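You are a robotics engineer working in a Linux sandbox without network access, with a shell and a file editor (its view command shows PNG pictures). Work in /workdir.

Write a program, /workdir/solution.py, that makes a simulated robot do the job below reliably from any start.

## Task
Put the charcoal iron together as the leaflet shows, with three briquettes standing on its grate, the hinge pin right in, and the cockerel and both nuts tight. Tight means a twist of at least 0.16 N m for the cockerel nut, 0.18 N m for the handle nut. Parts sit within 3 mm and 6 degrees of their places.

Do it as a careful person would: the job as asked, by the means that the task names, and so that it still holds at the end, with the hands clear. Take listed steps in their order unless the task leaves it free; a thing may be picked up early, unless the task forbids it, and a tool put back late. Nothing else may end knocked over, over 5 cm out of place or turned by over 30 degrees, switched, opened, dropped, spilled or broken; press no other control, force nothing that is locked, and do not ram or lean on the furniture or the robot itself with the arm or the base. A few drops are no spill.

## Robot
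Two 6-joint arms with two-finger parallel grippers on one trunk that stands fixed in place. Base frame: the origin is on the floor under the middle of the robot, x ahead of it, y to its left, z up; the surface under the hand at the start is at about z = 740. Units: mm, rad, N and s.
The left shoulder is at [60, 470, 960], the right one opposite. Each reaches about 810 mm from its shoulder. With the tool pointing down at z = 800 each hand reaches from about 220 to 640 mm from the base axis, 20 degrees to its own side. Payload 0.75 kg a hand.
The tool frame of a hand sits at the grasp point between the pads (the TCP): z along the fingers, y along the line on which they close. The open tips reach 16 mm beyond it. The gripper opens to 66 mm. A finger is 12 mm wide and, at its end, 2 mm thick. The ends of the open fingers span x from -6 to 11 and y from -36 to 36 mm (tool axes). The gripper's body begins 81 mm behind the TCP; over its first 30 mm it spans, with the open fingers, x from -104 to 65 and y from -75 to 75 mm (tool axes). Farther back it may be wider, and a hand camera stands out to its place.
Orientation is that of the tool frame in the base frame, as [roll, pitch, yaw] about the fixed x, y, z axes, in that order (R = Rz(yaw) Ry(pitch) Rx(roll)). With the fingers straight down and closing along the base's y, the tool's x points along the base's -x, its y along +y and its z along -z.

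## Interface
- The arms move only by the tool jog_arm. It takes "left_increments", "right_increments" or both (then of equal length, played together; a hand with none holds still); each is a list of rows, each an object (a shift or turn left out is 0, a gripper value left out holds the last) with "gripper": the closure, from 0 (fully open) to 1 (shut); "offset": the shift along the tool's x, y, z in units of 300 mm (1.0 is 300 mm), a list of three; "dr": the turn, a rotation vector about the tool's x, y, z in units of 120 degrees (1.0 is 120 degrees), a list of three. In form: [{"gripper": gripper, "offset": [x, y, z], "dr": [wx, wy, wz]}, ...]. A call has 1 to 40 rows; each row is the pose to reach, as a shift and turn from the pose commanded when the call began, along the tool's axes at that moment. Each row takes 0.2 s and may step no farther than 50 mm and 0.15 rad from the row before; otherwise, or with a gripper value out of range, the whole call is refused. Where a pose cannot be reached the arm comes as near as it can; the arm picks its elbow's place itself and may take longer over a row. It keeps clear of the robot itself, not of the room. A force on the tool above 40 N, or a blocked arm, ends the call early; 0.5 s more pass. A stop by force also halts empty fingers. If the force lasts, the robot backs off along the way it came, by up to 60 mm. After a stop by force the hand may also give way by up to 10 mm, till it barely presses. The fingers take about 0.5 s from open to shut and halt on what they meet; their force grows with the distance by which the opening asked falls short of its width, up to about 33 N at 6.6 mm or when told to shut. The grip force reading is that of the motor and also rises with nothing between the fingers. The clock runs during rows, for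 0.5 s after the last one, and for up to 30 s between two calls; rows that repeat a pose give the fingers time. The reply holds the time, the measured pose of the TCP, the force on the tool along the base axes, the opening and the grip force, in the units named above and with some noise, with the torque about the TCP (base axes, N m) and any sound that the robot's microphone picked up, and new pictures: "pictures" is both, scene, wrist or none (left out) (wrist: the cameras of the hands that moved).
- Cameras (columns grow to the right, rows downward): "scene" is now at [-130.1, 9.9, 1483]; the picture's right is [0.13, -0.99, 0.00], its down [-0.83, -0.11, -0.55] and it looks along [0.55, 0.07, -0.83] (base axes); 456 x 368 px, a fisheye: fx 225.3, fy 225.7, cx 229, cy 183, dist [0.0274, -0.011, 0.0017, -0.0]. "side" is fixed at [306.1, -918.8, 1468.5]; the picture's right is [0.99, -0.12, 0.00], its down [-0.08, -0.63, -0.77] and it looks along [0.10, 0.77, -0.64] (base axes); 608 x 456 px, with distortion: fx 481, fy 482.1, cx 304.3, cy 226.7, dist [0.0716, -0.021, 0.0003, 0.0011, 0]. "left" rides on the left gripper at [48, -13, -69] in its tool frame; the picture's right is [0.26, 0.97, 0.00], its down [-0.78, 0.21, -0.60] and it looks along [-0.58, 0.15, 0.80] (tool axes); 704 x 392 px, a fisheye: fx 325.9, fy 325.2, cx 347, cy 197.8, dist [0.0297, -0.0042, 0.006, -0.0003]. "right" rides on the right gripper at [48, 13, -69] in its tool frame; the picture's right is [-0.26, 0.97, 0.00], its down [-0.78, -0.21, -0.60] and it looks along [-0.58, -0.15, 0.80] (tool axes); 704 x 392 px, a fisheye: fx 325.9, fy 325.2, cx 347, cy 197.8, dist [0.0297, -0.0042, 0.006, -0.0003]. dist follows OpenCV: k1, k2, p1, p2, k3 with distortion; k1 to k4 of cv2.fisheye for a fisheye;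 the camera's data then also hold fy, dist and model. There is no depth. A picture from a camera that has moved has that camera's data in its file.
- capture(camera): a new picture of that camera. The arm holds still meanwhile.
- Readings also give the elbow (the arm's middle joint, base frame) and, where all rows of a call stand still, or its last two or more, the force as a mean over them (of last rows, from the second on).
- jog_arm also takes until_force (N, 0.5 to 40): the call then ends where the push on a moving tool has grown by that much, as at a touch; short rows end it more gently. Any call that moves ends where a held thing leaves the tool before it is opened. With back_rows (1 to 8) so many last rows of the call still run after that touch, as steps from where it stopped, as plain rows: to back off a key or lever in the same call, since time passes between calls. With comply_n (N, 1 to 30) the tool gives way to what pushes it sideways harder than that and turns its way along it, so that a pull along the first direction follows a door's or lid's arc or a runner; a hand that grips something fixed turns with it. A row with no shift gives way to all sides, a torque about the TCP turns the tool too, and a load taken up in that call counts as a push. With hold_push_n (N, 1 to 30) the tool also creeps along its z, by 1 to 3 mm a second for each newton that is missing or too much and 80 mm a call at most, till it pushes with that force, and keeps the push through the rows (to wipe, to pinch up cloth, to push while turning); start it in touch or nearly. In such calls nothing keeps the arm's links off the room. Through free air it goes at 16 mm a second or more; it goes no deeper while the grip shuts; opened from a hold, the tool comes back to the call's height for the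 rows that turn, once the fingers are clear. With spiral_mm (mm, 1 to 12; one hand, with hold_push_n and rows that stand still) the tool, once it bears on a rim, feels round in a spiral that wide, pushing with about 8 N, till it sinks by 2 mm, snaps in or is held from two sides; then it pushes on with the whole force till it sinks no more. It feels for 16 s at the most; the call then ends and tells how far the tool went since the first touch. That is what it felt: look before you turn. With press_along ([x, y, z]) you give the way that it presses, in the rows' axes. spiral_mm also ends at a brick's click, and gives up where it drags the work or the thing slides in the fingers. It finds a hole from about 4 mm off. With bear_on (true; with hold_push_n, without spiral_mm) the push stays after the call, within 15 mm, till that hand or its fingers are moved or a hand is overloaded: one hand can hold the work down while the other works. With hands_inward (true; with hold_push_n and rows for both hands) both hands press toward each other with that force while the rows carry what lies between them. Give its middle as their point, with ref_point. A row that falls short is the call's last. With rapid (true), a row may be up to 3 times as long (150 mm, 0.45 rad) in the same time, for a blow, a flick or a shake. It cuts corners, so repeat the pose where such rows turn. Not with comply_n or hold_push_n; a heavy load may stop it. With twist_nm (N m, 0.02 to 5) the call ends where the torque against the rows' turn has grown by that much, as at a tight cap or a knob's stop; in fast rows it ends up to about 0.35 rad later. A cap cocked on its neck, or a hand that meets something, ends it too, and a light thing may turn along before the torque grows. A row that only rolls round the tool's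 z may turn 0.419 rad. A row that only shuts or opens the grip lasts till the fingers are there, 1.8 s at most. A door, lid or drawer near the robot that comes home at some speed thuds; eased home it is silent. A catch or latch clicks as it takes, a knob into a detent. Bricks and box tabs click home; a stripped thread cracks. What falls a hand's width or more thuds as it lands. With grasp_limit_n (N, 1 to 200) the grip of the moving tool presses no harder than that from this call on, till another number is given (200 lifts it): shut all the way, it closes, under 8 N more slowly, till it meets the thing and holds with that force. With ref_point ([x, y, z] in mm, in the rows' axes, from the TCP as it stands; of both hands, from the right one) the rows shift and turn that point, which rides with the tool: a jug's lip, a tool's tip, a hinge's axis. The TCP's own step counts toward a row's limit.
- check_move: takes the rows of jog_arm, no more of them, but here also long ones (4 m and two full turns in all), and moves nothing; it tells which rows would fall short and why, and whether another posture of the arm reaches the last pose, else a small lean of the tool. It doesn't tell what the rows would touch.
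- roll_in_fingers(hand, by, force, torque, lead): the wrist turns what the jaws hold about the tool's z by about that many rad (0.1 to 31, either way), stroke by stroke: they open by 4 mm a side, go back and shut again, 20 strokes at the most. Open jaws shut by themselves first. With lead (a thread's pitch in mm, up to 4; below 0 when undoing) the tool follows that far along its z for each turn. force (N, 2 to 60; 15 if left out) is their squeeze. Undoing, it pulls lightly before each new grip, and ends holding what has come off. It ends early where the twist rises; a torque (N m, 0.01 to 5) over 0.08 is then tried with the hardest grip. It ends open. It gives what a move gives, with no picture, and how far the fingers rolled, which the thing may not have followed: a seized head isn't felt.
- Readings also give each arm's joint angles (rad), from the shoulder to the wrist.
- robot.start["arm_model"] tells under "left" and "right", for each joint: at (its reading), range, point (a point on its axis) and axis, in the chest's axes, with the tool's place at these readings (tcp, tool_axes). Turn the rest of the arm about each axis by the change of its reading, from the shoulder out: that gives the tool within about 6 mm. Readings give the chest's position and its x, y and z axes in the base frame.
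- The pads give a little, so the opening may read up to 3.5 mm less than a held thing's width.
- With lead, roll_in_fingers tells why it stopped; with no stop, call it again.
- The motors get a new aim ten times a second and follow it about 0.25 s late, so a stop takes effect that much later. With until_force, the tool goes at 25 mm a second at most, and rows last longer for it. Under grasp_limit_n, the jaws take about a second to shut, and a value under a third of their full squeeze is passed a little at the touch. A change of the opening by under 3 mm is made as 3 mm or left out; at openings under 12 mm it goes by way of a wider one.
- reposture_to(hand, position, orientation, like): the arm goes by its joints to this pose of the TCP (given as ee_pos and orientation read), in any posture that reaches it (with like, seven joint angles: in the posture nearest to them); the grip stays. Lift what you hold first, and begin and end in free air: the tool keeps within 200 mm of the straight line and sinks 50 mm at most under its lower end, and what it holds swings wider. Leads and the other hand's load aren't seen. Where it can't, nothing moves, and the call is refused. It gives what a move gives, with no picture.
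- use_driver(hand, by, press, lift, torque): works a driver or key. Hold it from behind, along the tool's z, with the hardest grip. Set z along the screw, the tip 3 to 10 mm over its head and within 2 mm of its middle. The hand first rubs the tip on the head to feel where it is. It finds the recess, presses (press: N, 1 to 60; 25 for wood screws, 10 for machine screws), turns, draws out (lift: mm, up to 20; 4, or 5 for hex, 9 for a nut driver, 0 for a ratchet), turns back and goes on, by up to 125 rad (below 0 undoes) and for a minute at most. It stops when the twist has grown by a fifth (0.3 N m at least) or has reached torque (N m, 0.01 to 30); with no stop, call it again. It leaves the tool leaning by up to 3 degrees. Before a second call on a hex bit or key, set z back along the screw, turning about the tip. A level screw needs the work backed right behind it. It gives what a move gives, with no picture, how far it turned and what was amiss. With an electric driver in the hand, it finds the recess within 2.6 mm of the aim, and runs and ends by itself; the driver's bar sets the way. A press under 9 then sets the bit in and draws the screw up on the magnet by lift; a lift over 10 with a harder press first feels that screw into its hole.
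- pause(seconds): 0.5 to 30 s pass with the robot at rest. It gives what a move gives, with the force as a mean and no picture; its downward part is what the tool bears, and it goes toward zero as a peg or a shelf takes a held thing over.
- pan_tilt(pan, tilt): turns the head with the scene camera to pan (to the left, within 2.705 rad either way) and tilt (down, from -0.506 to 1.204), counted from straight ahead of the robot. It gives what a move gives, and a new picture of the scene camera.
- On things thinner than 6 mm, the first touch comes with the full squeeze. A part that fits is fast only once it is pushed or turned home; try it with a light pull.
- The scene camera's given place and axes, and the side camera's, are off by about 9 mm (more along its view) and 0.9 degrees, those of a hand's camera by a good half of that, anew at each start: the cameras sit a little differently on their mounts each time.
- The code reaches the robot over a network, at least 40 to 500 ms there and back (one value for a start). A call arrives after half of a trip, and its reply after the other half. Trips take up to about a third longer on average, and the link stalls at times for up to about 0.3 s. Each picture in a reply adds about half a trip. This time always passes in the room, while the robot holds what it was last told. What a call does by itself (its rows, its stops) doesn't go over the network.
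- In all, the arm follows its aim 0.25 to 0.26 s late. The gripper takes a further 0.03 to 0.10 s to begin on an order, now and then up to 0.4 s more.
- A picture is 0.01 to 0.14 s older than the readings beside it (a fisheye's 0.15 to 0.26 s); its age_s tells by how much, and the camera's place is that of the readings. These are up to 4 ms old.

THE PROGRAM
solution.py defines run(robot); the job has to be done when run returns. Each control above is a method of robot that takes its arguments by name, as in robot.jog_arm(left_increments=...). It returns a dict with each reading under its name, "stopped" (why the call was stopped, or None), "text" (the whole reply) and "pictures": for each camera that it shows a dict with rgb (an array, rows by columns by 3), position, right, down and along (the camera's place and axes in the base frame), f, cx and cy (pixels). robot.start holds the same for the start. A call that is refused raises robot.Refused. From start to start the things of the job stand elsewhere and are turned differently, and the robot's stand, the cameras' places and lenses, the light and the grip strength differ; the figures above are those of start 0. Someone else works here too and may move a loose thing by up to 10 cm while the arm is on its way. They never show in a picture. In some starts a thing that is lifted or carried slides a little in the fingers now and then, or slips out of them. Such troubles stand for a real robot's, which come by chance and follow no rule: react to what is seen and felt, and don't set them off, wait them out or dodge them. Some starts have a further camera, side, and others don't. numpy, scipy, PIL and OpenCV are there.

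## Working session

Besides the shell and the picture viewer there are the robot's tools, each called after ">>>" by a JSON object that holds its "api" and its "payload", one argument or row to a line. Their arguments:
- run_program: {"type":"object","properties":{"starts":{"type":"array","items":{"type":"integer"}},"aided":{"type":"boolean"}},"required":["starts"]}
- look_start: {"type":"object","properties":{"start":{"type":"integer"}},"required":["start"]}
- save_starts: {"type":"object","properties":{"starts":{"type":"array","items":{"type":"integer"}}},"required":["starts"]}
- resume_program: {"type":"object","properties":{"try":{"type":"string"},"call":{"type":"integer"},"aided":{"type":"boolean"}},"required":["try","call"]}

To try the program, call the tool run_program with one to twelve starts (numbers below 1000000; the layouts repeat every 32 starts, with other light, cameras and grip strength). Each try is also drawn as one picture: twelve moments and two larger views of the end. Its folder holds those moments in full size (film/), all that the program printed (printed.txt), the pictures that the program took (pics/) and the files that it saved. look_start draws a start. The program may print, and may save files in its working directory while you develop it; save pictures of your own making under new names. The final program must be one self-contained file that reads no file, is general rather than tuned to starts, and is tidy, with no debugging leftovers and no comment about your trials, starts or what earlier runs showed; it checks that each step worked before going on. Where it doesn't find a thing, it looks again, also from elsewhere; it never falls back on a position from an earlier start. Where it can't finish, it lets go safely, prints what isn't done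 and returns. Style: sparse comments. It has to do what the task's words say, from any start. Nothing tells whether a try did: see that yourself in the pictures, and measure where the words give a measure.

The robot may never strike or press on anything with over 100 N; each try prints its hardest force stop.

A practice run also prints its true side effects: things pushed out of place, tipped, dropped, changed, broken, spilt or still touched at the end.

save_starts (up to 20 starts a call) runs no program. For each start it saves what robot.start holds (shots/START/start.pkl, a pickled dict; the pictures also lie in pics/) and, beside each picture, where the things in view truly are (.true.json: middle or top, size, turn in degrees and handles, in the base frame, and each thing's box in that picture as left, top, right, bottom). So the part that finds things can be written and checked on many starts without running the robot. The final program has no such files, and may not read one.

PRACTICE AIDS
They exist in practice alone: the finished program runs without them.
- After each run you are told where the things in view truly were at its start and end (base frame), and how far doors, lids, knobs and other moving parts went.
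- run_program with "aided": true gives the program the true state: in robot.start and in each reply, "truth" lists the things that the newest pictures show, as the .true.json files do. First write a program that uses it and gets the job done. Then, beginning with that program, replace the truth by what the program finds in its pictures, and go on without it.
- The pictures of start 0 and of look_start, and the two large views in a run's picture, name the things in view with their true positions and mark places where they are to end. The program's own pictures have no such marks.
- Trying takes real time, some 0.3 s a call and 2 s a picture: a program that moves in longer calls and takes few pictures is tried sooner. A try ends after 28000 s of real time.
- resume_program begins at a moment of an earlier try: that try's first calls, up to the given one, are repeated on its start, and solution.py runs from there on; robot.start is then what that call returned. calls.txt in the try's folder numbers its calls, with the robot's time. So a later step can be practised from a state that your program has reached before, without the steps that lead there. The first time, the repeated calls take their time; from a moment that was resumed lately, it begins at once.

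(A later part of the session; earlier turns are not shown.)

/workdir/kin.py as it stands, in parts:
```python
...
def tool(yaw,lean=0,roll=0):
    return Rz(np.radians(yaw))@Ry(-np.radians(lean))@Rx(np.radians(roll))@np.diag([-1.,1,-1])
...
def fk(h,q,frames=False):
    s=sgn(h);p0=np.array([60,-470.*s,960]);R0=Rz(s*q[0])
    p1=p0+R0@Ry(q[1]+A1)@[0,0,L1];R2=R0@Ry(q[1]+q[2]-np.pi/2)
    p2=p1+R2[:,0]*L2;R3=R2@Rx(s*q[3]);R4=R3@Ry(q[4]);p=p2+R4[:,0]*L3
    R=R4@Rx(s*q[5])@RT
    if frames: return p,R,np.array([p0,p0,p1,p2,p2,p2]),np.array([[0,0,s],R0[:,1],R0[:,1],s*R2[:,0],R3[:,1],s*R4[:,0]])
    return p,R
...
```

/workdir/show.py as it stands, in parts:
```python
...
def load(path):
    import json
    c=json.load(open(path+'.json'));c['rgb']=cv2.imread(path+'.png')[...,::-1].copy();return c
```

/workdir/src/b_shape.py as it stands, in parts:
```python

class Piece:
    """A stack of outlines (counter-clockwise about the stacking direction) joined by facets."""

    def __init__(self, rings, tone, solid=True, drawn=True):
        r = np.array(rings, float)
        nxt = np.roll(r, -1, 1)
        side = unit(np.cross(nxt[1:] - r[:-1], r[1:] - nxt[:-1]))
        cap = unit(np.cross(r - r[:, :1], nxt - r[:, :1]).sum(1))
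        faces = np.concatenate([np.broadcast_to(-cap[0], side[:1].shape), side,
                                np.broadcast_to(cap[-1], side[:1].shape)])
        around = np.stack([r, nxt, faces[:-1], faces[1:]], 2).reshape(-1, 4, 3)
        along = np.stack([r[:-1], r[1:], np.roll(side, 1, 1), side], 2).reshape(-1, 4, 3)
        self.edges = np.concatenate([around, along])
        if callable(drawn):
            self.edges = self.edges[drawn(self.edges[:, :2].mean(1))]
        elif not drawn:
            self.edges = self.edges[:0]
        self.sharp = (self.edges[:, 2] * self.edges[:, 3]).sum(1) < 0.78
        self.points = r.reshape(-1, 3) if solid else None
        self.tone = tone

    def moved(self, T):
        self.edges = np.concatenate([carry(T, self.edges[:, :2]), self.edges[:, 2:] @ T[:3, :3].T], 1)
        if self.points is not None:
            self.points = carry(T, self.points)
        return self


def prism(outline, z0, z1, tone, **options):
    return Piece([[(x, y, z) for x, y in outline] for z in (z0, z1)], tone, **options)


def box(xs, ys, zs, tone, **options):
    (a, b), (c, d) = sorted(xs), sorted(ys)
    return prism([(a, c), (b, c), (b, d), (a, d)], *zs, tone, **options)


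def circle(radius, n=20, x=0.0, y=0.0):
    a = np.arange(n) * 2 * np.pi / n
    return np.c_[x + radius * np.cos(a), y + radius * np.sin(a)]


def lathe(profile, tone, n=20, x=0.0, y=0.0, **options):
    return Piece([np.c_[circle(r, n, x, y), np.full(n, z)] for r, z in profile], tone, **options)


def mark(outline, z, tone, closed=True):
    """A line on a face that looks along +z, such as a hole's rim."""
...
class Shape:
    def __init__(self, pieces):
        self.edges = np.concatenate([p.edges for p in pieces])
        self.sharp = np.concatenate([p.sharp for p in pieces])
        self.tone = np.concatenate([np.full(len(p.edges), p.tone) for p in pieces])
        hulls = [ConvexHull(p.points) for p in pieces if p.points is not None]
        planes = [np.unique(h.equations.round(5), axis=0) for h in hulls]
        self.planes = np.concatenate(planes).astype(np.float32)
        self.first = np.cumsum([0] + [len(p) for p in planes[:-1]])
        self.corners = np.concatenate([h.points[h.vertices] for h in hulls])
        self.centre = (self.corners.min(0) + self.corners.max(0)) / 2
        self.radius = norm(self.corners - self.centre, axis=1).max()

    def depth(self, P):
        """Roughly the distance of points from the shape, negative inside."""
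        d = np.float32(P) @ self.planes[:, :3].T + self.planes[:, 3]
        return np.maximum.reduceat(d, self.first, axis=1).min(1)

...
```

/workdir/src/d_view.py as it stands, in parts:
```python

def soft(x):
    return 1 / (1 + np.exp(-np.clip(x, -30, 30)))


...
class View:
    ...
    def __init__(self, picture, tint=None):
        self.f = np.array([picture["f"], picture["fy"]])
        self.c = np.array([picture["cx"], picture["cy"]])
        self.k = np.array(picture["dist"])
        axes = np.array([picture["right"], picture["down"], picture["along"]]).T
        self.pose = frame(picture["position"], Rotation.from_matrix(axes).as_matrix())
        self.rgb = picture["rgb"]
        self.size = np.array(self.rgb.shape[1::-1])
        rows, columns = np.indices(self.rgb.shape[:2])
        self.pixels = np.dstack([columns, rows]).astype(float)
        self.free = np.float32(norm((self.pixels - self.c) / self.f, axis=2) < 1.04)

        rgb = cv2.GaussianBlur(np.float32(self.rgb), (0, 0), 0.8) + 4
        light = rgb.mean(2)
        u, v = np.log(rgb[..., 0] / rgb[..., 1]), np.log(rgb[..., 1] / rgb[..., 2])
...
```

```bash
cd /workdir && python3 - <<'E'
import json,numpy as np
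p=json.load(open('par.json'))['cock']
print([(round(p[f'x{i:02d}'],1),round(p[f'y{i:02d}'],1)) for i in range(26)])
E
cat > src/a_geom.py <<'E'
"""Assembles the charcoal iron with two arms, guided by the cameras on the hands.

The parts' edges are fitted in the pictures, and one Kalman filter follows the parts' poses together with
the errors of the arms' joints and camera mounts. Lengths are in mm, poses are 4 x 4 matrices.
"""
import itertools
from functools import cached_property, lru_cache
from types import SimpleNamespace

import cv2
import numpy as np
from scipy.spatial import ConvexHull
from scipy.spatial.transform import Rotation

DEG = np.pi / 180
X, Y, Z = np.eye(3)
TABLE = 740.0
norm = np.linalg.norm


class Trouble(Exception):
    """A step did not work."""


# Geometry

def unit(v):
    return v / (norm(v, axis=-1, keepdims=True) + 1e-12)


def frame(p=(0, 0, 0), R=None):
    T = np.zeros(np.shape(p)[:-1] + (4, 4)) + np.eye(4)
    T[..., :3, 3] = p
    if R is not None:
        T[..., :3, :3] = R
    return T


def shift(x=0.0, y=0.0, z=0.0):
    return frame(np.stack(np.broadcast_arrays(x, y, z), -1))


def skew(v):
    return np.array([[0, -v[2], v[1]], [v[2], 0, -v[0]], [-v[1], v[0], 0]])


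def turn(axis, degrees):
    a = np.asarray(degrees)[..., None, None] * DEG
    K = skew(axis)
    return frame(np.zeros(a.shape[:-2] + (3,)), np.eye(3) + np.sin(a) * K + (1 - np.cos(a)) * (K @ K))


def twist(v):
    return frame(v[..., :3], Rotation.from_rotvec(v[..., 3:]).as_matrix())


def untwist(T):
    return np.concatenate([T[..., :3, 3], Rotation.from_matrix(T[..., :3, :3]).as_rotvec()], -1)


def inv(T):
    R = np.swapaxes(T[..., :3, :3], -1, -2)
    return frame(-(R @ T[..., :3, 3:])[..., 0], R)


def carry(T, P):
    P = np.asarray(P)
    return P @ np.swapaxes(T[..., :3, :3], -1, -2) + (T[..., None, :3, 3] if P.ndim > 1 else T[..., :3, 3])


def adjoint(T):
    R = T[:3, :3]
    return np.block([[R, skew(T[:3, 3]) @ R], [np.zeros((3, 3)), R]])


def heading(v):
    return np.arctan2(v[..., 1], v[..., 0]) / DEG


def wrap(degrees):
    return (degrees + 180) % 360 - 180


def angle(a, b):
    return np.arccos(np.clip((unit(a) * unit(b)).sum(-1), -1, 1)) / DEG


def blend(A, B, t):
    return A @ twist(untwist(inv(A) @ B) * np.asarray(t)[..., None])


def spread(mm, degrees):
    return np.diag(np.r_[np.broadcast_to(mm, 3), np.broadcast_to(degrees, 3) * DEG] ** 2)


def mesh(*ranges):
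    return [a.ravel() for a in np.meshgrid(*ranges, indexing="ij")]
E
python3 - <<'E'
s=open('/workdir/src/b_shape.py').read()
s=s.replace('''

class Piece:''','''

# Shapes

class Piece:''',1)
s=s.replace('''        hulls = [ConvexHull(p.points) for p in pieces if p.points is not None]
        planes = [np.unique(h.equations.round(5), axis=0) for h in hulls]''','''        self.hulls = [ConvexHull(p.points) for p in pieces if p.points is not None]
        planes = [np.unique(h.equations.round(4), axis=0) for h in self.hulls]''')
s=s.replace("for h in hulls])","for h in self.hulls])")
s=s.replace('''    def depth(self, P):''','''    @lru_cache(None)
    def skin(self, pitch):
        """Points all over the surface, about pitch apart."""
        points = [self.corners]
        for hull in self.hulls:
            for a, b, c in hull.points[hull.simplices]:
                n = int(1.5 * max(norm(b - a), norm(c - b), norm(a - c)) / pitch) + 1
                i, j = np.tril_indices(n + 1)
                points.append(a + np.outer(i / n, b - a) + np.outer(j / n, c - b))
        points = np.concatenate(points)
        points = points[self.depth(points) > -0.5]
        points = points[np.argsort(-norm(points - self.centre, axis=1))]
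        return points[np.unique(np.round(points / pitch), axis=0, return_index=True)[1]]

    def depth(self, P):''')
open('/workdir/src/b_shape.py','w').write(s)
E
cat > src/c_parts.py <<'E'


# The parts. The iron's frame has its origin under the rear wall, x toward the nose and z up.

IRON, STEEL, BRASS, RED, WOOD, PAPER = range(6)
STATIONS = np.array([0, 24.8, 63.7, 104.2, 134.7, 164.7, 195.3, 220])
WIDTHS = np.array([43.8, 49.8, 53.7, 52.8, 47.7, 36.7, 19.3, 1.3])
SOLE, RIM, WALL, DECK, LID = 7.8, 78.2, 4.0, 166.7, 2.8
HINGE_X, HINGE_Z, LUG = -12.9, 86.5, 41.7
FRONT_STUD, FRONT_TOP = 189.0, 92.4
STUDS, STUD_TOP = (30.0, 140.0), 102.3
SHORT, LONG = 20.0, 38.0
BIRD = np.array([
    (3.2, 14.8), (4.4, 20.4), (16.2, 29.6), (14.6, 37.2), (18.9, 36.2), (14.9, 44.9), (19.6, 43.0), (17.2, 49.0),
    (11.1, 51.2), (5.6, 45.5), (3.6, 36.7), (-1.4, 33.6), (-7.0, 37.5), (-9.1, 44.1), (-10.0, 52.9), (-15.2, 53.8),
    (-19.1, 51.8), (-18.4, 48.0), (-22.4, 45.6), (-17.7, 44.1), (-17.6, 40.9), (-15.7, 39.1), (-15.8, 30.5),
    (-12.3, 23.3), (-5.7, 18.9), (-4.7, 13.9)])
BOTH = (-1, 1)


def half_width(x):
    return np.interp(x, STATIONS, WIDTHS)


def mirrored(x, w):
    return np.r_[np.c_[x, -np.array(w)], np.c_[x, w][::-1]]


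def wall_piece(a, b, side, z, **options):
    u, v = half_width([a, b])
    outline = np.array([(a, u - WALL), (b, v - WALL), (b, v), (a, u)]) * [1, side]
    return prism(outline[::side], z, RIM, IRON, **options)


def body_shape():
    def top(middle):
        return middle[:, 2] > RIM - 1

    outline = mirrored(STATIONS, WIDTHS)
    nose = np.r_[DECK, STATIONS[6:]]
    pieces = [prism(outline, SOLE, RIM - 5, IRON, solid=False, drawn=lambda middle: middle[:, 2] < RIM - 12),
              prism(outline, 0, SOLE, STEEL, drawn=False),
              prism(mirrored(nose, half_width(nose)), SOLE, RIM, IRON, drawn=top),
              box((0, WALL), (-WIDTHS[0], WIDTHS[0]), (SOLE, RIM), IRON, drawn=top),
              lathe([(2.8, RIM), (2.8, FRONT_TOP)], STEEL, 12, FRONT_STUD),
              box((-7.2, 0), (-17, 17), (9.5, 16.5), IRON),
              mark(circle(11, 16, 34.5), 0, IRON).moved(turn(Y, -90))]
    notches = 21 + 20.96 * np.arange(7)
    for s in BOTH:
        pieces += [box((-21.6, 0), (s * 34.2, s * LUG), (65, 95), IRON),
                   box((-7.2, 0), (s * 17, s * 26), (9.5, 46.4), IRON)]
        pieces += [mark(circle(3.65, 12, HINGE_X, s * HINGE_Z), y, IRON).moved(turn(X, 90 * s)) for y in (-34.2, LUG)]
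        pieces += [wall_piece(a, b, s, SOLE, drawn=False) for a, b in zip(STATIONS, np.r_[STATIONS[1:5], DECK])]
        pieces += [wall_piece(a, b, s, RIM - 5, solid=False, drawn=top)
                   for a, b in zip(np.r_[WALL, notches + 6], np.r_[notches - 6, DECK])]
    return Shape(pieces)


def lid_shape():
    return Shape([prism(mirrored(STATIONS, WIDTHS), 0, LID, IRON),
                  box((-21, 0), (-32.8, 32.8), (0, 15.5), IRON),
                  box((65.8, 107.7), (-7.7, 7.7), (LID, 16.5), IRON),
                  mark(circle(4.4, 12, FRONT_STUD + 0.3), LID, IRON),
                  *(lathe([(2.8, LID), (2.8, STUD_TOP)], STEEL, 12, x) for x in STUDS),
                  *(mark(circle(3.5, 12, -13.1, s * 7.8), 32.8, IRON).moved(turn(X, 90 * s)) for s in BOTH)])


def grate_shape():
    outline = mirrored([0, 19.1, 58.4, 99, 129.7, 160], [39, 44.1, 48.2, 47.3, 42.1, 29.6])
    return Shape([prism(outline, 5.9, 9.5, IRON), prism(outline * [0.9, 0.8] + [8, 0], 0, 5.9, IRON, drawn=False),
                  *(box((x - 1.8, x + 1.8), (-12.6, 12.6), (9.5, 56), IRON) for x in (53.4, 101.7)),
                  *(box((4.6, 155.4), (s * 22.1, s * 23.8), (9.5, 13.3), IRON) for s in BOTH)])


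def briquette_shape():
    return Shape([lathe([(19, 0), (19, 44)], IRON, 6), mark(circle(4.5, 12), 44, IRON)])


def shutter_shape():
    return Shape([prism(mirrored([0, 2.6, 46], [18.2, 20.8, 20.8]), 0, 2.6, BRASS),
                  box((34.3, 45.6), (-8.8, 8.8), (2.6, 12.5), BRASS)])


def pin_shape():
    return Shape([lathe([(6, 0), (8, 2), (8, 16)], BRASS), lathe([(2.45, 16), (2.45, 99), (1.2, 104)], STEEL, 12)])


def cockerel_shape():
    lobes = [0, 1, 24, 25], [1, 2, 11, 22, 23, 24], [2, 3, 5, 7, 8, 9, 10, 11], [11, 12, 13, 21, 22], \
        [13, 14, 15, 16, 17, 19, 21]
    bird = [prism(BIRD, -3.5, 3.5, BRASS, solid=False)] + [prism(BIRD[i], -3.5, 3.5, BRASS, drawn=False) for i in lobes]
    return Shape([*(piece.moved(turn(X, 90)) for piece in bird),
                  lathe([(12.5, 0), (12.5, 4.4), (10.8, 9.5), (6.8, 14.9)], BRASS),
                  mark(circle(4), 0, BRASS).moved(turn(X, 180))])


def sleeve_shape(length):
    return Shape([lathe([(8.1, 0), (8.1, length)], STEEL), mark(circle(3.45), length, STEEL),
                  mark(circle(3.45), 0, STEEL).moved(turn(X, 180))])


def shield_shape():
    a = np.linspace(0, np.pi / 2, 6)
    corner = np.c_[55.7 + 18.3 * np.cos(a), 8.7 + 18.3 * np.sin(a)]
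    half = np.r_[corner, corner[::-1] * [-1, 1]]
    return Shape([prism(np.r_[half, -half], 0, 2, BRASS), *(mark(circle(3.6, 12, s * 55), 2, BRASS) for s in BOTH)])


def handle_shape():
    grip = lathe([(11.6 - 2.2 * u * u, 39.5 * u) for u in np.linspace(-1, 1, 7)], RED)
    return Shape([grip.moved(shift(z=11.5) @ turn(Y, 90)),
                  *(box((s * 39.5, s * 72), (-11.5, 11.5), (0, 23), RED) for s in BOTH),
                  *(mark(circle(4.4, 12, s * 55.4), 23, RED) for s in BOTH)])


def nut_shape():
    return Shape([lathe([(7.7, 0), (7.7, 5.8)], BRASS), lathe([(12.7, 5.8), (12.7, 13.4), (11.7, 14.8)], BRASS),
                  mark(circle(3), 14.8, BRASS)])


def board_shape():
    return Shape([box((-80, 80), (-125, 125), (0, 8), WOOD), box((15.5, 73.5), (10.2, 30.2), (8, 23.7), WOOD),
                  box((65.8, 76.6), (-79, -61.2), (8, 16.1), WOOD),
                  *(lathe([(2.7, 8), (2.7, 17.3)], WOOD, 8, -55, y) for y in range(-100, 101, 50))])


def stand_shape():
    return Shape([box((-50, 50), (-35, 35), (0, 6), WOOD),
                  *(box((s * 26, s * 34), (t * 27.5, t * 35), (6, 19), WOOD) for s in BOTH for t in BOTH)])


@lru_cache(None)
def finger_shape(gap):
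    side = np.array([(8.4, 16), (19.7, -39.5), (26.8, -46.7), (28.8, -52.9), (28.4, -59.6), (26.8, -65.4),
                     (24, -81), (-26, -81), (-20.6, -39.5), (-1.5, 16)])
    inner = gap / 2 + 0.09 * (16 - side[:, 1])
    outer = gap / 2 + np.where(side[:, 1] > 0, 1.9, 25.3 + 0.32 * (-39.5 - side[:, 1]))
    pieces = []
    for s in BOTH:
        rings = np.array([np.c_[side[:, 0], s * y, side[:, 1]] for y in (inner, outer)])[::s]
        pieces += [Piece(rings, IRON, solid=False, drawn=lambda middle: middle[:, 2] > -64),
                   Piece(rings[:, [0, 1, 8, 9]], IRON, drawn=False), Piece(rings[:, 1:9], IRON, drawn=False)]
    return Shape(pieces)


@lru_cache(None)
def palm_shape(side):
    return Shape([box((-26, 26), (-76, 76), (-125, -81), IRON), box((-35, 35), (-35, 35), (-215, -125), IRON),
                  box((-106, -55), (-24, 24), (-150, -92), IRON), box((-60, -26), (-24, 24), (-160, -120), IRON),
                  box((36, 64), (0, side * 26), (-92, -60), IRON)])


PLATFORM = Shape([box((-400, 182), (-640, 640), (TABLE, 835), IRON)])
E
```

```text
[(3.2, 14.8), (4.4, 20.4), (16.2, 29.6), (14.6, 37.2), (18.9, 36.2), (14.9, 44.9), (19.6, 43.0), (17.2, 49.0), (11.1, 51.2), (5.6, 45.5), (3.6, 36.7), (-1.4, 33.6), (-7.0, 37.5), (-9.1, 44.1), (-10.0, 52.9), (-15.2, 53.8), (-19.1, 51.8), (-18.4, 48.0), (-22.4, 45.6), (-17.7, 44.1), (-17.6, 40.9), (-15.7, 39.1), (-15.8, 30.5), (-12.3, 23.3), (-5.7, 18.9), (-4.7, 13.9)]
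```

```bash
cd /workdir && cat > src/e_arm.py <<'E'


# The arms. Their six joints are the waist, shoulder, elbow, forearm roll, wrist pitch and wrist roll.

LOW = np.array([-1.9, -1.815, 0.035, -3.054, 0.15, -3.054])
HIGH = np.array([1.9, 1.2217, 3.1067, 3.054, 2.199, 3.054])
UPPER_ARM, CRANK, FOREARM, HAND = np.hypot(300, 59.55), np.arctan2(59.55, 300), 300.0, 199.8
OPEN = 66.0
DOWN = turn(Y, 180)


def shoulder(side):
    return np.array([60.0, -470.0 * side, 960.0])


def forward(side, q):
    a = np.moveaxis(np.asarray(q), -1, 0) / DEG
    return (frame(shoulder(side)) @ turn(Z, side * a[0]) @ turn(Y, a[1]) @ shift(59.55, 0, 300) @ turn(Y, a[2] - 90)
            @ shift(FOREARM) @ turn(X, side * a[3]) @ turn(Y, a[4]) @ turn(X, side * a[5]) @ shift(HAND) @ turn(Y, 90))


def inverse(side, T):
    """The joints for tool poses, and how far (rad) they are from a limit, negative beyond it."""
    w = T[..., :3, 3] - T[..., :3, 2] * HAND - shoulder(side)
    waist, r = np.arctan2(w[..., 1], w[..., 0]), np.hypot(w[..., 0], w[..., 1])
    spare = UPPER_ARM + FOREARM - 6 - norm(w, axis=-1)
    d = np.clip(norm(w, axis=-1), 30, UPPER_ARM + FOREARM - 3)
    rise = np.arctan2(r, w[..., 2])
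    upper = rise - np.arccos((UPPER_ARM ** 2 + d * d - FOREARM ** 2) / (2 * UPPER_ARM * d))
    pitch = np.arctan2(UPPER_ARM * np.cos(upper) - d * np.cos(rise), d * np.sin(rise) - UPPER_ARM * np.sin(upper))
    M = turn(Y, -pitch / DEG) @ turn(Z, -waist / DEG) @ T @ turn(Y, -90)
    q = np.stack([side * waist, upper - CRANK, pitch + np.pi / 2 - upper + CRANK,
                  side * np.arctan2(M[..., 1, 0], -M[..., 2, 0]), np.arccos(np.clip(M[..., 0, 0], -1, 1)),
                  side * np.arctan2(M[..., 0, 1], M[..., 0, 2])], -1)
    return q, np.minimum(np.minimum(q - LOW, HIGH - q).min(-1), spare / 100)


def attitude(yaw=0.0, lean=0.0, toward=0.0):
    """A tool that points down, turned by yaw and then leant so that its fingers point toward a heading."""
    return turn(Z, toward) @ turn(Y, -np.asarray(lean)) @ turn(Z, np.asarray(yaw) - toward) @ DOWN


def eased(n):
    t = np.arange(1, n + 1) / n
    return t - 0.6 * np.sin(2 * np.pi * t) / (2 * np.pi)


class Arm:
    """One arm. Its joints truly stand at the readings plus the offsets, which the filter finds."""

    def __init__(self, robot, name, slot):
        self.robot, self.name, self.side = robot, name, 1 if name == "right" else -1
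        self.slot, self.mount_slot = slice(slot, slot + 6), slice(slot + 6, slot + 12)
        self.offsets, self.sag = np.zeros(6), np.zeros(6)
        self.held, self.opening, self.in_step = None, OPEN, False
        self.take(robot.start)
        self.aim = self.read
        self.mount = inv(self.reading) @ camera_pose(robot.start["pictures"][name])

    def take(self, reply):
        def value(key):
            return np.array(reply[f"{self.name}_{key}"])

        self.reply = reply
        self.reading = frame(value("ee_pos"), Rotation.from_euler("xyz", value("orientation")).as_matrix())
        self.read = inverse(self.side, self.reading)[0]
        self.gap, self.force = float(value("finger_gap")), value("wrist_force")
        return reply

    @property
    def joints(self):
        return self.read + self.offsets

    @property
    def pose(self):
        return forward(self.side, self.joints)

    def jacobian(self, q):
        return untwist(inv(forward(self.side, q)) @ forward(self.side, q + 1e-5 * np.eye(6))).T / 1e-5

    def solve(self, T):
        q, slack = inverse(self.side, T)
        return q, np.minimum(slack, np.minimum(q - self.offsets - LOW, HIGH - q + self.offsets).min(-1))

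    def play(self, aims, opening=None, rest=0, **options):
        """Runs one call through the given joint aims and lets the arm rest for so many rows."""
        aims = np.clip(aims, LOW - 0.05 * np.eye(6)[4], HIGH)
        steps = untwist(inv(forward(self.side, self.aim)) @ forward(self.side, aims))
        rows = [{"offset": (s[:3] / 300).tolist(), "dr": (s[3:] / (120 * DEG)).tolist()} for s in steps]
        rows += rows[-1:] * rest
        if opening is not None:
            self.opening = opening
            rows = [dict(row, gripper=1 - opening / OPEN) for row in rows]
        reply = self.take(self.robot.jog_arm(**{self.name + "_increments": rows}, **options))
        self.aim = aims[-1]
        if reply["stopped"] or "out of reach" in reply["text"] or {"hold_push_n", "comply_n"} & set(options):
            self.lose_step()
        return reply

    def lose_step(self):
        self.aim, self.in_step = self.read + self.sag, False

    def regain_step(self):
        """Tells the robot its commanded pose anew, since calls that end early leave it unknown."""
        aim = np.clip(self.aim, LOW + 0.02, HIGH - 0.02)
        T = forward(self.side, aim)
        self.take(self.robot.reposture_to(
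            hand=self.name, position=T[:3, 3].tolist(), like=np.insert(aim, 2, 0).tolist(),
            orientation=Rotation.from_matrix(T[:3, :3]).as_euler("xyz").tolist()))
        self.aim, self.in_step = aim, True

    def between(self, a, b, step):
        """Joints on the way from a to b, near enough to one another to be rows."""
        T = forward(self.side, a + np.outer(np.linspace(0, 1, 11), b - a))
        moves = untwist(inv(T[:-1]) @ T[1:])
        rows = max(norm(moves[:, :3], axis=1).max() / step, norm(moves[:, 3:], axis=1).max() / 0.12)
        return a + np.outer(eased(int(16 * rows) + 1), b - a)

    def follow(self, aims, opening=None, rest=0, **options):
        for i in range(0, len(aims), 22):
            last = i + 22 >= len(aims)
            reply = self.play(aims[i:i + 22], opening, rest * last, **(options if last else {}))
            if reply["stopped"] or not self.in_step:
                break
        return reply
E
python3 - <<'E'
s=open('/workdir/src/d_view.py').read()
s=s.replace('''

def soft(x):''','''

# Pictures

def camera_pose(picture):
    axes = np.array([picture["right"], picture["down"], picture["along"]]).T
    return frame(picture["position"], Rotation.from_matrix(axes).as_matrix())


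def soft(x):''',1)
s=s.replace('''        axes = np.array([picture["right"], picture["down"], picture["along"]]).T
        self.pose = frame(picture["position"], Rotation.from_matrix(axes).as_matrix())
        self.rgb''','''        self.rgb''')
open('/workdir/src/d_view.py','w').write(s)
E
cat > x1.py <<'E'

import pickle,os,time
def outlook(arm,target,distance,used):
    yaw,lean,toward=mesh(np.arange(-180,180,20),[12,25,38],np.arange(0,360,45))
    R=attitude(yaw,lean,toward)
    sight=(R@arm.mount)[:,:3,:3]@unit(np.array([0,.25,1]))
    T=frame(target-distance*sight-carry(R,arm.mount[:3,3]),R[:,:3,:3])
    q,slack=arm.solve(T)
    P=carry(T,np.r_[palm_shape(arm.side).corners,finger_shape(66).corners])
    ok=(slack>.15)&(P[...,2].min(1)>TABLE+150)&(P[...,0].max(1)<670)
    cost=4*(1+sight[:,2])+.25*norm(q-arm.joints,axis=1)+sum(np.exp(-((q[:,3:]-u[3:])**2).sum(1)/.3) for u in used)*.6
    i=np.argmin(np.where(ok,cost,99));return q[i] if ok[i] else None
def run(robot):
    log=[];rng=np.random.default_rng(1)
    print(os.path.exists('/workdir/par.json'),os.getcwd(),os.cpu_count());t0=time.time()
    try:
        arms=[Arm(robot,'left',0),Arm(robot,'right',12)]
        for a in arms:
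            a.regain_step()
            a.follow(a.between(a.aim,a.solve(shift(280,-a.side*480,1080)@attitude())[0],45))
        log.append(dict(tag='start',reply=robot.start))
        log.append(dict(tag='scene',reply=robot.capture(camera='scene')))
        for a in arms:
            used=[]
            for k,(x,y) in enumerate([(340,450),(340,240),(340,20),(520,-20),(600,130),(600,310),(600,480),(470,330)]):
                q=outlook(a,np.array([x,-a.side*y,TABLE]),330,used);used.append(q)
                r=a.follow(a.between(a.aim,q,45),opening=30 if k==1 else 66,rest=4,pictures='wrist')
                log.append(dict(tag='survey',arm=a.name,reply=r,aim=a.aim))
                if not a.in_step: print(r['text'][:300]);a.regain_step()
            if FINE:
              for k in range(3):
                while 1:
                    az=rng.uniform(-20,45)*a.side;r=rng.uniform(300,550)
                    T=frame(shoulder(a.side)*[1,1,0]+[r*np.cos(az*DEG),r*np.sin(az*DEG),905])@attitude(rng.uniform(-90,90),rng.choice([0,20]),az)
                    if a.solve(T)[1]>.1 and T[0,3]<600:break
                q=a.solve(shift(z=40)@T)[0];a.sag=np.zeros(6)
                r=a.follow(a.between(a.aim,q,45),rest=3);log.append(dict(tag='far',arm=a.name,reply=r,aim=a.aim,want=q))
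                for n in range(3):
                    r=a.play([a.aim]);log.append(dict(tag='still',arm=a.name,reply=r,aim=a.aim,want=q))
                for n in range(6):
                    r=a.play([a.aim+q-a.read],rest=2);log.append(dict(tag='fix',arm=a.name,reply=r,aim=a.aim,want=q))
                for z in range(36,-1,-4):
                    q2=a.solve(shift(z=z)@T)[0]
                    r=a.play(a.aim+np.outer([.5,1],(q2-q)+(.6*(q-a.read) if k else 0)),rest=2);q=q2;log.append(dict(tag='down',arm=a.name,reply=r,aim=a.aim,want=q))
            a.follow(a.between(a.aim,a.solve(shift(280,-a.side*480,1080)@attitude())[0],45))
        print(time.time()-t0)
    finally: pickle.dump(log,open('log.pkl','wb'))
E
(cat src/[a-e]_*.py; echo FINE=1; cat x1.py) > solution.py; python3 -c "
exec(open('solution.py').read())
import kin
q=np.array([.3,.2,1.1,.4,1.2,-.7])
for h,s in(('left',-1),('right',1)):
    p,R=kin.fk(h,q);print(abs(forward(s,q)-frame(p,R)).max(),inverse(s,forward(s,np.array([q,q]))))
print(attitude(30,20,30)[:3,:3]-kin.tool(30,20))
for f in (body_shape,lid_shape,grate_shape,briquette_shape,shutter_shape,pin_shape,cockerel_shape,shield_shape,handle_shape,nut_shape,board_shape,stand_shape): s=f();print(f.__name__,len(s.planes),len(s.edges),len(s.skin(8)))
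print(len(finger_shape(30).skin(6)),len(palm_shape(1).skin(13)))
"
```

```text
2.2737367544323206e-13 (array([[ 0.3,  0.2,  1.1,  0.4,  1.2, -0.7],
       [ 0.3,  0.2,  1.1,  0.4,  1.2, -0.7]]), array([0.5484283, 0.5484283]))
2.2737367544323206e-13 (array([[ 0.3,  0.2,  1.1,  0.4,  1.2, -0.7],
       [ 0.3,  0.2,  1.1,  0.4,  1.2, -0.7]]), array([0.5484283, 0.5484283]))
[[ 0.00000000e+00  0.00000000e+00  1.11022302e-16]
 [ 0.00000000e+00  0.00000000e+00  5.55111512e-17]
 [-1.11022302e-16  0.00000000e+00  0.00000000e+00]]
body_shape 136 266 1780
lid_shape 58 180 503
grate_shape 52 84 602
briquette_shape 8 30 102
shutter_shape 14 30 66
pin_shape 68 160 37
cockerel_shape 97 238 55
shield_shape 26 96 133
handle_shape 134 308 198
nut_shape 64 180 35
board_shape 68 156 1456
stand_shape 30 60 250
804 566
```

>>> {"api": "run_program", "payload": {
  "starts": [0,1,2,3]
}}

```text
start 0: the program ran to its end; ended at 315 s after 151 calls; force stops 0; side effects: none; picture: runs/011_start0/film.png
truly, at the start (base frame, mm): charcoal iron body middle [509.0, -21.0, 787.0], turned -89.0 degrees; air shutter middle [730.0, -362.0, 746.0], turned -52.0 degrees; fire grate middle [405.0, 208.0, 768.0], turned -88.0 degrees; charcoal briquette middle [564.0, 272.0, 762.0], turned -112.0 degrees; charcoal briquette middle [718.0, 280.0, 762.0], turned 152.0 degrees; charcoal briquette middle [505.0, 194.0, 762.0], turned -104.0 degrees; iron lid middle [281.0, 122.0, 792.0], turned 88.0 degrees; hinge pin middle [447.0, -384.0, 756.0], turned -88.0 degrees; heat shield middle [555.0, -268.0, 759.0], turned -74.0 degrees; wooden handle middle [336.0, -100.0, 752.0], turned 0.0 degrees; short sleeve middle [385.0, -268.0, 758.0], turned 129.0 degrees; long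 sleeve middle [275.0, -373.0, 759.0], turned -145.0 degrees; short sleeve middle [263.0, -45.0, 750.0], turned 0.0 degrees; long sleeve middle [396.0, -39.0, 759.0], turned 83.0 degrees; cockerel nut middle [261.0, -194.0, 749.0], turned 0.0 degrees; handle nut middle [498.0, -507.0, 747.0], turned 132.0 degrees
truly, at the end (base frame, mm): charcoal iron body middle [509.0, -21.0, 787.0], turned -89.0 degrees; air shutter middle [730.0, -362.0, 746.0], turned -52.0 degrees; fire grate middle [405.0, 208.0, 768.0], turned -88.0 degrees; charcoal briquette middle [564.0, 272.0, 762.0], turned -112.0 degrees; charcoal briquette middle [718.0, 280.0, 762.0], turned 152.0 degrees; charcoal briquette middle [505.0, 194.0, 762.0], turned -104.0 degrees; iron lid middle [281.0, 122.0, 792.0], turned 88.0 degrees; hinge pin middle [447.0, -384.0, 756.0], turned -88.0 degrees; heat shield middle [555.0, -268.0, 759.0], turned -74.0 degrees; wooden handle middle [336.0, -100.0, 752.0], turned 0.0 degrees; short sleeve middle [385.0, -268.0, 758.0], turned 129.0 degrees; long sleeve middle [275.0, -373.0, 759.0], turned -145.0 degrees; short sleeve middle [263.0, -45.0, 750.0], turned 0.0 degrees; long sleeve middle [396.0, -39.0, 759.0], turned 83.0 degrees; cockerel nut middle [261.0, -194.0, 749.0], turned 0.0 degrees; handle nut middle [498.0, -507.0, 747.0], turned 132.0 degrees
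True /workdir/runs/011_start0 2
259.9060146808624

start 1: the program ran to its end; ended at 280 s after 151 calls; force stops 0; side effects: none; picture: runs/011_start1/film.png
truly, at the start (base frame, mm): charcoal iron body middle [499.0, 74.0, 787.0], turned 87.0 degrees; air shutter middle [546.0, -100.0, 746.0], turned -170.0 degrees; fire grate middle [478.0, 315.0, 768.0], turned -79.0 degrees; charcoal briquette middle [708.0, 392.0, 762.0], turned 78.0 degrees; charcoal briquette middle [611.0, 335.0, 762.0], turned -27.0 degrees; charcoal briquette middle [629.0, 267.0, 762.0], turned -24.0 degrees; iron lid middle [337.0, 234.0, 792.0], turned -89.0 degrees; hinge pin middle [445.0, -376.0, 756.0], turned -88.0 degrees; heat shield middle [563.0, -293.0, 759.0], turned -101.0 degrees; wooden handle middle [337.0, -48.0, 752.0], turned -140.0 degrees; short sleeve middle [488.0, -102.0, 750.0], turned 144.0 degrees; long sleeve middle [281.0, -149.0, 759.0], turned 130.0 degrees; short sleeve middle [287.0, -404.0, 750.0], turned 143.0 degrees; long sleeve middle [379.0, -246.0, 767.0], turned -101.0 degrees; cockerel nut middle [289.0, -256.0, 749.0], turned 35.0 degrees; handle nut middle [407.0, -484.0, 747.0], turned 113.0 degrees
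truly, at the end (base frame, mm): charcoal iron body middle [499.0, 74.0, 787.0], turned 87.0 degrees; air shutter middle [546.0, -100.0, 746.0], turned -170.0 degrees; fire grate middle [478.0, 315.0, 768.0], turned -79.0 degrees; charcoal briquette middle [708.0, 392.0, 762.0], turned 78.0 degrees; charcoal briquette middle [611.0, 335.0, 762.0], turned -27.0 degrees; charcoal briquette middle [629.0, 267.0, 762.0], turned -24.0 degrees; iron lid middle [337.0, 234.0, 792.0], turned -89.0 degrees; hinge pin middle [445.0, -376.0, 756.0], turned -88.0 degrees; heat shield middle [563.0, -293.0, 759.0], turned -101.0 degrees; wooden handle middle [337.0, -48.0, 752.0], turned -140.0 degrees; short sleeve middle [488.0, -102.0, 750.0], turned 144.0 degrees; long sleeve middle [281.0, -149.0, 759.0], turned 130.0 degrees; short sleeve middle [287.0, -404.0, 750.0], turned 143.0 degrees; long sleeve middle [379.0, -246.0, 767.0], turned -101.0 degrees; cockerel nut middle [289.0, -256.0, 749.0], turned 35.0 degrees; handle nut middle [407.0, -484.0, 747.0], turned 113.0 degrees
True /workdir/runs/011_start1 2
240.42978429794312

start 2: the program ran to its end; ended at 292 s after 151 calls; force stops 0; side effects: none; picture: runs/011_start2/film.png
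truly, at the start (base frame, mm): charcoal iron body middle [581.0, 37.0, 787.0], turned -94.0 degrees; air shutter middle [636.0, -179.0, 746.0], turned -141.0 degrees; fire grate middle [516.0, 346.0, 768.0], turned -91.0 degrees; charcoal briquette middle [616.0, 406.0, 762.0], turned 49.0 degrees; charcoal briquette middle [704.0, 298.0, 762.0], turned 111.0 degrees; charcoal briquette middle [634.0, 246.0, 762.0], turned -69.0 degrees; iron lid middle [337.0, 276.0, 792.0], turned -86.0 degrees; hinge pin middle [431.0, -370.0, 756.0], turned -90.0 degrees; heat shield middle [532.0, -285.0, 759.0], turned -90.0 degrees; wooden handle middle [380.0, -42.0, 752.0], turned 166.0 degrees; short sleeve middle [360.0, -133.0, 750.0], turned -131.0 degrees; long sleeve middle [487.0, 10.0, 759.0], turned -136.0 degrees; short sleeve middle [469.0, -316.0, 758.0], turned -159.0 degrees; long sleeve middle [628.0, -375.0, 759.0], turned 137.0 degrees; cockerel nut middle [282.0, -377.0, 749.0], turned -43.0 degrees; handle nut middle [537.0, -403.0, 747.0], turned -168.0 degrees
truly, at the end (base frame, mm): charcoal iron body middle [581.0, 37.0, 787.0], turned -94.0 degrees; air shutter middle [636.0, -179.0, 746.0], turned -141.0 degrees; fire grate middle [516.0, 346.0, 768.0], turned -91.0 degrees; charcoal briquette middle [616.0, 406.0, 762.0], turned 49.0 degrees; charcoal briquette middle [704.0, 298.0, 762.0], turned 111.0 degrees; charcoal briquette middle [634.0, 246.0, 762.0], turned -69.0 degrees; iron lid middle [337.0, 276.0, 792.0], turned -86.0 degrees; hinge pin middle [431.0, -370.0, 756.0], turned -90.0 degrees; heat shield middle [532.0, -285.0, 759.0], turned -90.0 degrees; wooden handle middle [380.0, -42.0, 752.0], turned 166.0 degrees; short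 sleeve middle [360.0, -133.0, 750.0], turned -131.0 degrees; long sleeve middle [487.0, 10.0, 759.0], turned -136.0 degrees; short sleeve middle [469.0, -316.0, 758.0], turned -159.0 degrees; long sleeve middle [628.0, -375.0, 759.0], turned 137.0 degrees; cockerel nut middle [282.0, -377.0, 749.0], turned -43.0 degrees; handle nut middle [537.0, -403.0, 747.0], turned -168.0 degrees
True /workdir/runs/011_start2 2
251.17143869400024

start 3: the program ran to its end; ended at 301 s after 151 calls; force stops 0; side effects: none; picture: runs/011_start3/film.png
truly, at the start (base frame, mm): charcoal iron body middle [507.0, 108.0, 787.0], turned -100.0 degrees; air shutter middle [397.0, -450.0, 746.0], turned 53.0 degrees; fire grate middle [485.0, 343.0, 768.0], turned -81.0 degrees; charcoal briquette middle [554.0, 530.0, 762.0], turned -149.0 degrees; charcoal briquette middle [600.0, 455.0, 762.0], turned 72.0 degrees; charcoal briquette middle [586.0, 313.0, 762.0], turned 23.0 degrees; iron lid middle [319.0, 356.0, 792.0], turned -96.0 degrees; hinge pin middle [435.0, -299.0, 756.0], turned -86.0 degrees; heat shield middle [558.0, -241.0, 759.0], turned -107.0 degrees; wooden handle middle [318.0, 101.0, 752.0], turned 129.0 degrees; short sleeve middle [630.0, -66.0, 750.0], turned 56.0 degrees; long sleeve middle [323.0, -58.0, 759.0], turned -31.0 degrees; short sleeve middle [515.0, -438.0, 750.0], turned -128.0 degrees; long sleeve middle [384.0, -7.0, 759.0], turned 173.0 degrees; cockerel nut middle [304.0, -244.0, 752.0], turned 138.0 degrees; handle nut middle [537.0, -357.0, 747.0], turned 173.0 degrees
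truly, at the end (base frame, mm): charcoal iron body middle [507.0, 108.0, 787.0], turned -100.0 degrees; air shutter middle [397.0, -450.0, 746.0], turned 53.0 degrees; fire grate middle [485.0, 343.0, 768.0], turned -81.0 degrees; charcoal briquette middle [554.0, 530.0, 762.0], turned -149.0 degrees; charcoal briquette middle [600.0, 455.0, 762.0], turned 72.0 degrees; charcoal briquette middle [586.0, 313.0, 762.0], turned 23.0 degrees; iron lid middle [319.0, 356.0, 792.0], turned -96.0 degrees; hinge pin middle [435.0, -299.0, 756.0], turned -86.0 degrees; heat shield middle [558.0, -241.0, 759.0], turned -107.0 degrees; wooden handle middle [318.0, 101.0, 752.0], turned 129.0 degrees; short sleeve middle [630.0, -66.0, 750.0], turned 56.0 degrees; long sleeve middle [323.0, -58.0, 759.0], turned -31.0 degrees; short sleeve middle [515.0, -438.0, 750.0], turned -128.0 degrees; long sleeve middle [384.0, -7.0, 759.0], turned 173.0 degrees; cockerel nut middle [304.0, -244.0, 752.0], turned 138.0 degrees; handle nut middle [537.0, -357.0, 747.0], turned 173.0 degrees
True /workdir/runs/011_start3 2
260.49752926826477
```

```bash
ls /workdir/runs
```

```text
002_start1
004_start1
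005_start1
005_start3
006_start3
006_start8
007_start3
008_start7
009_start7
010_start11
010_start16
011_start0
011_start1
011_start2
011_start3
```

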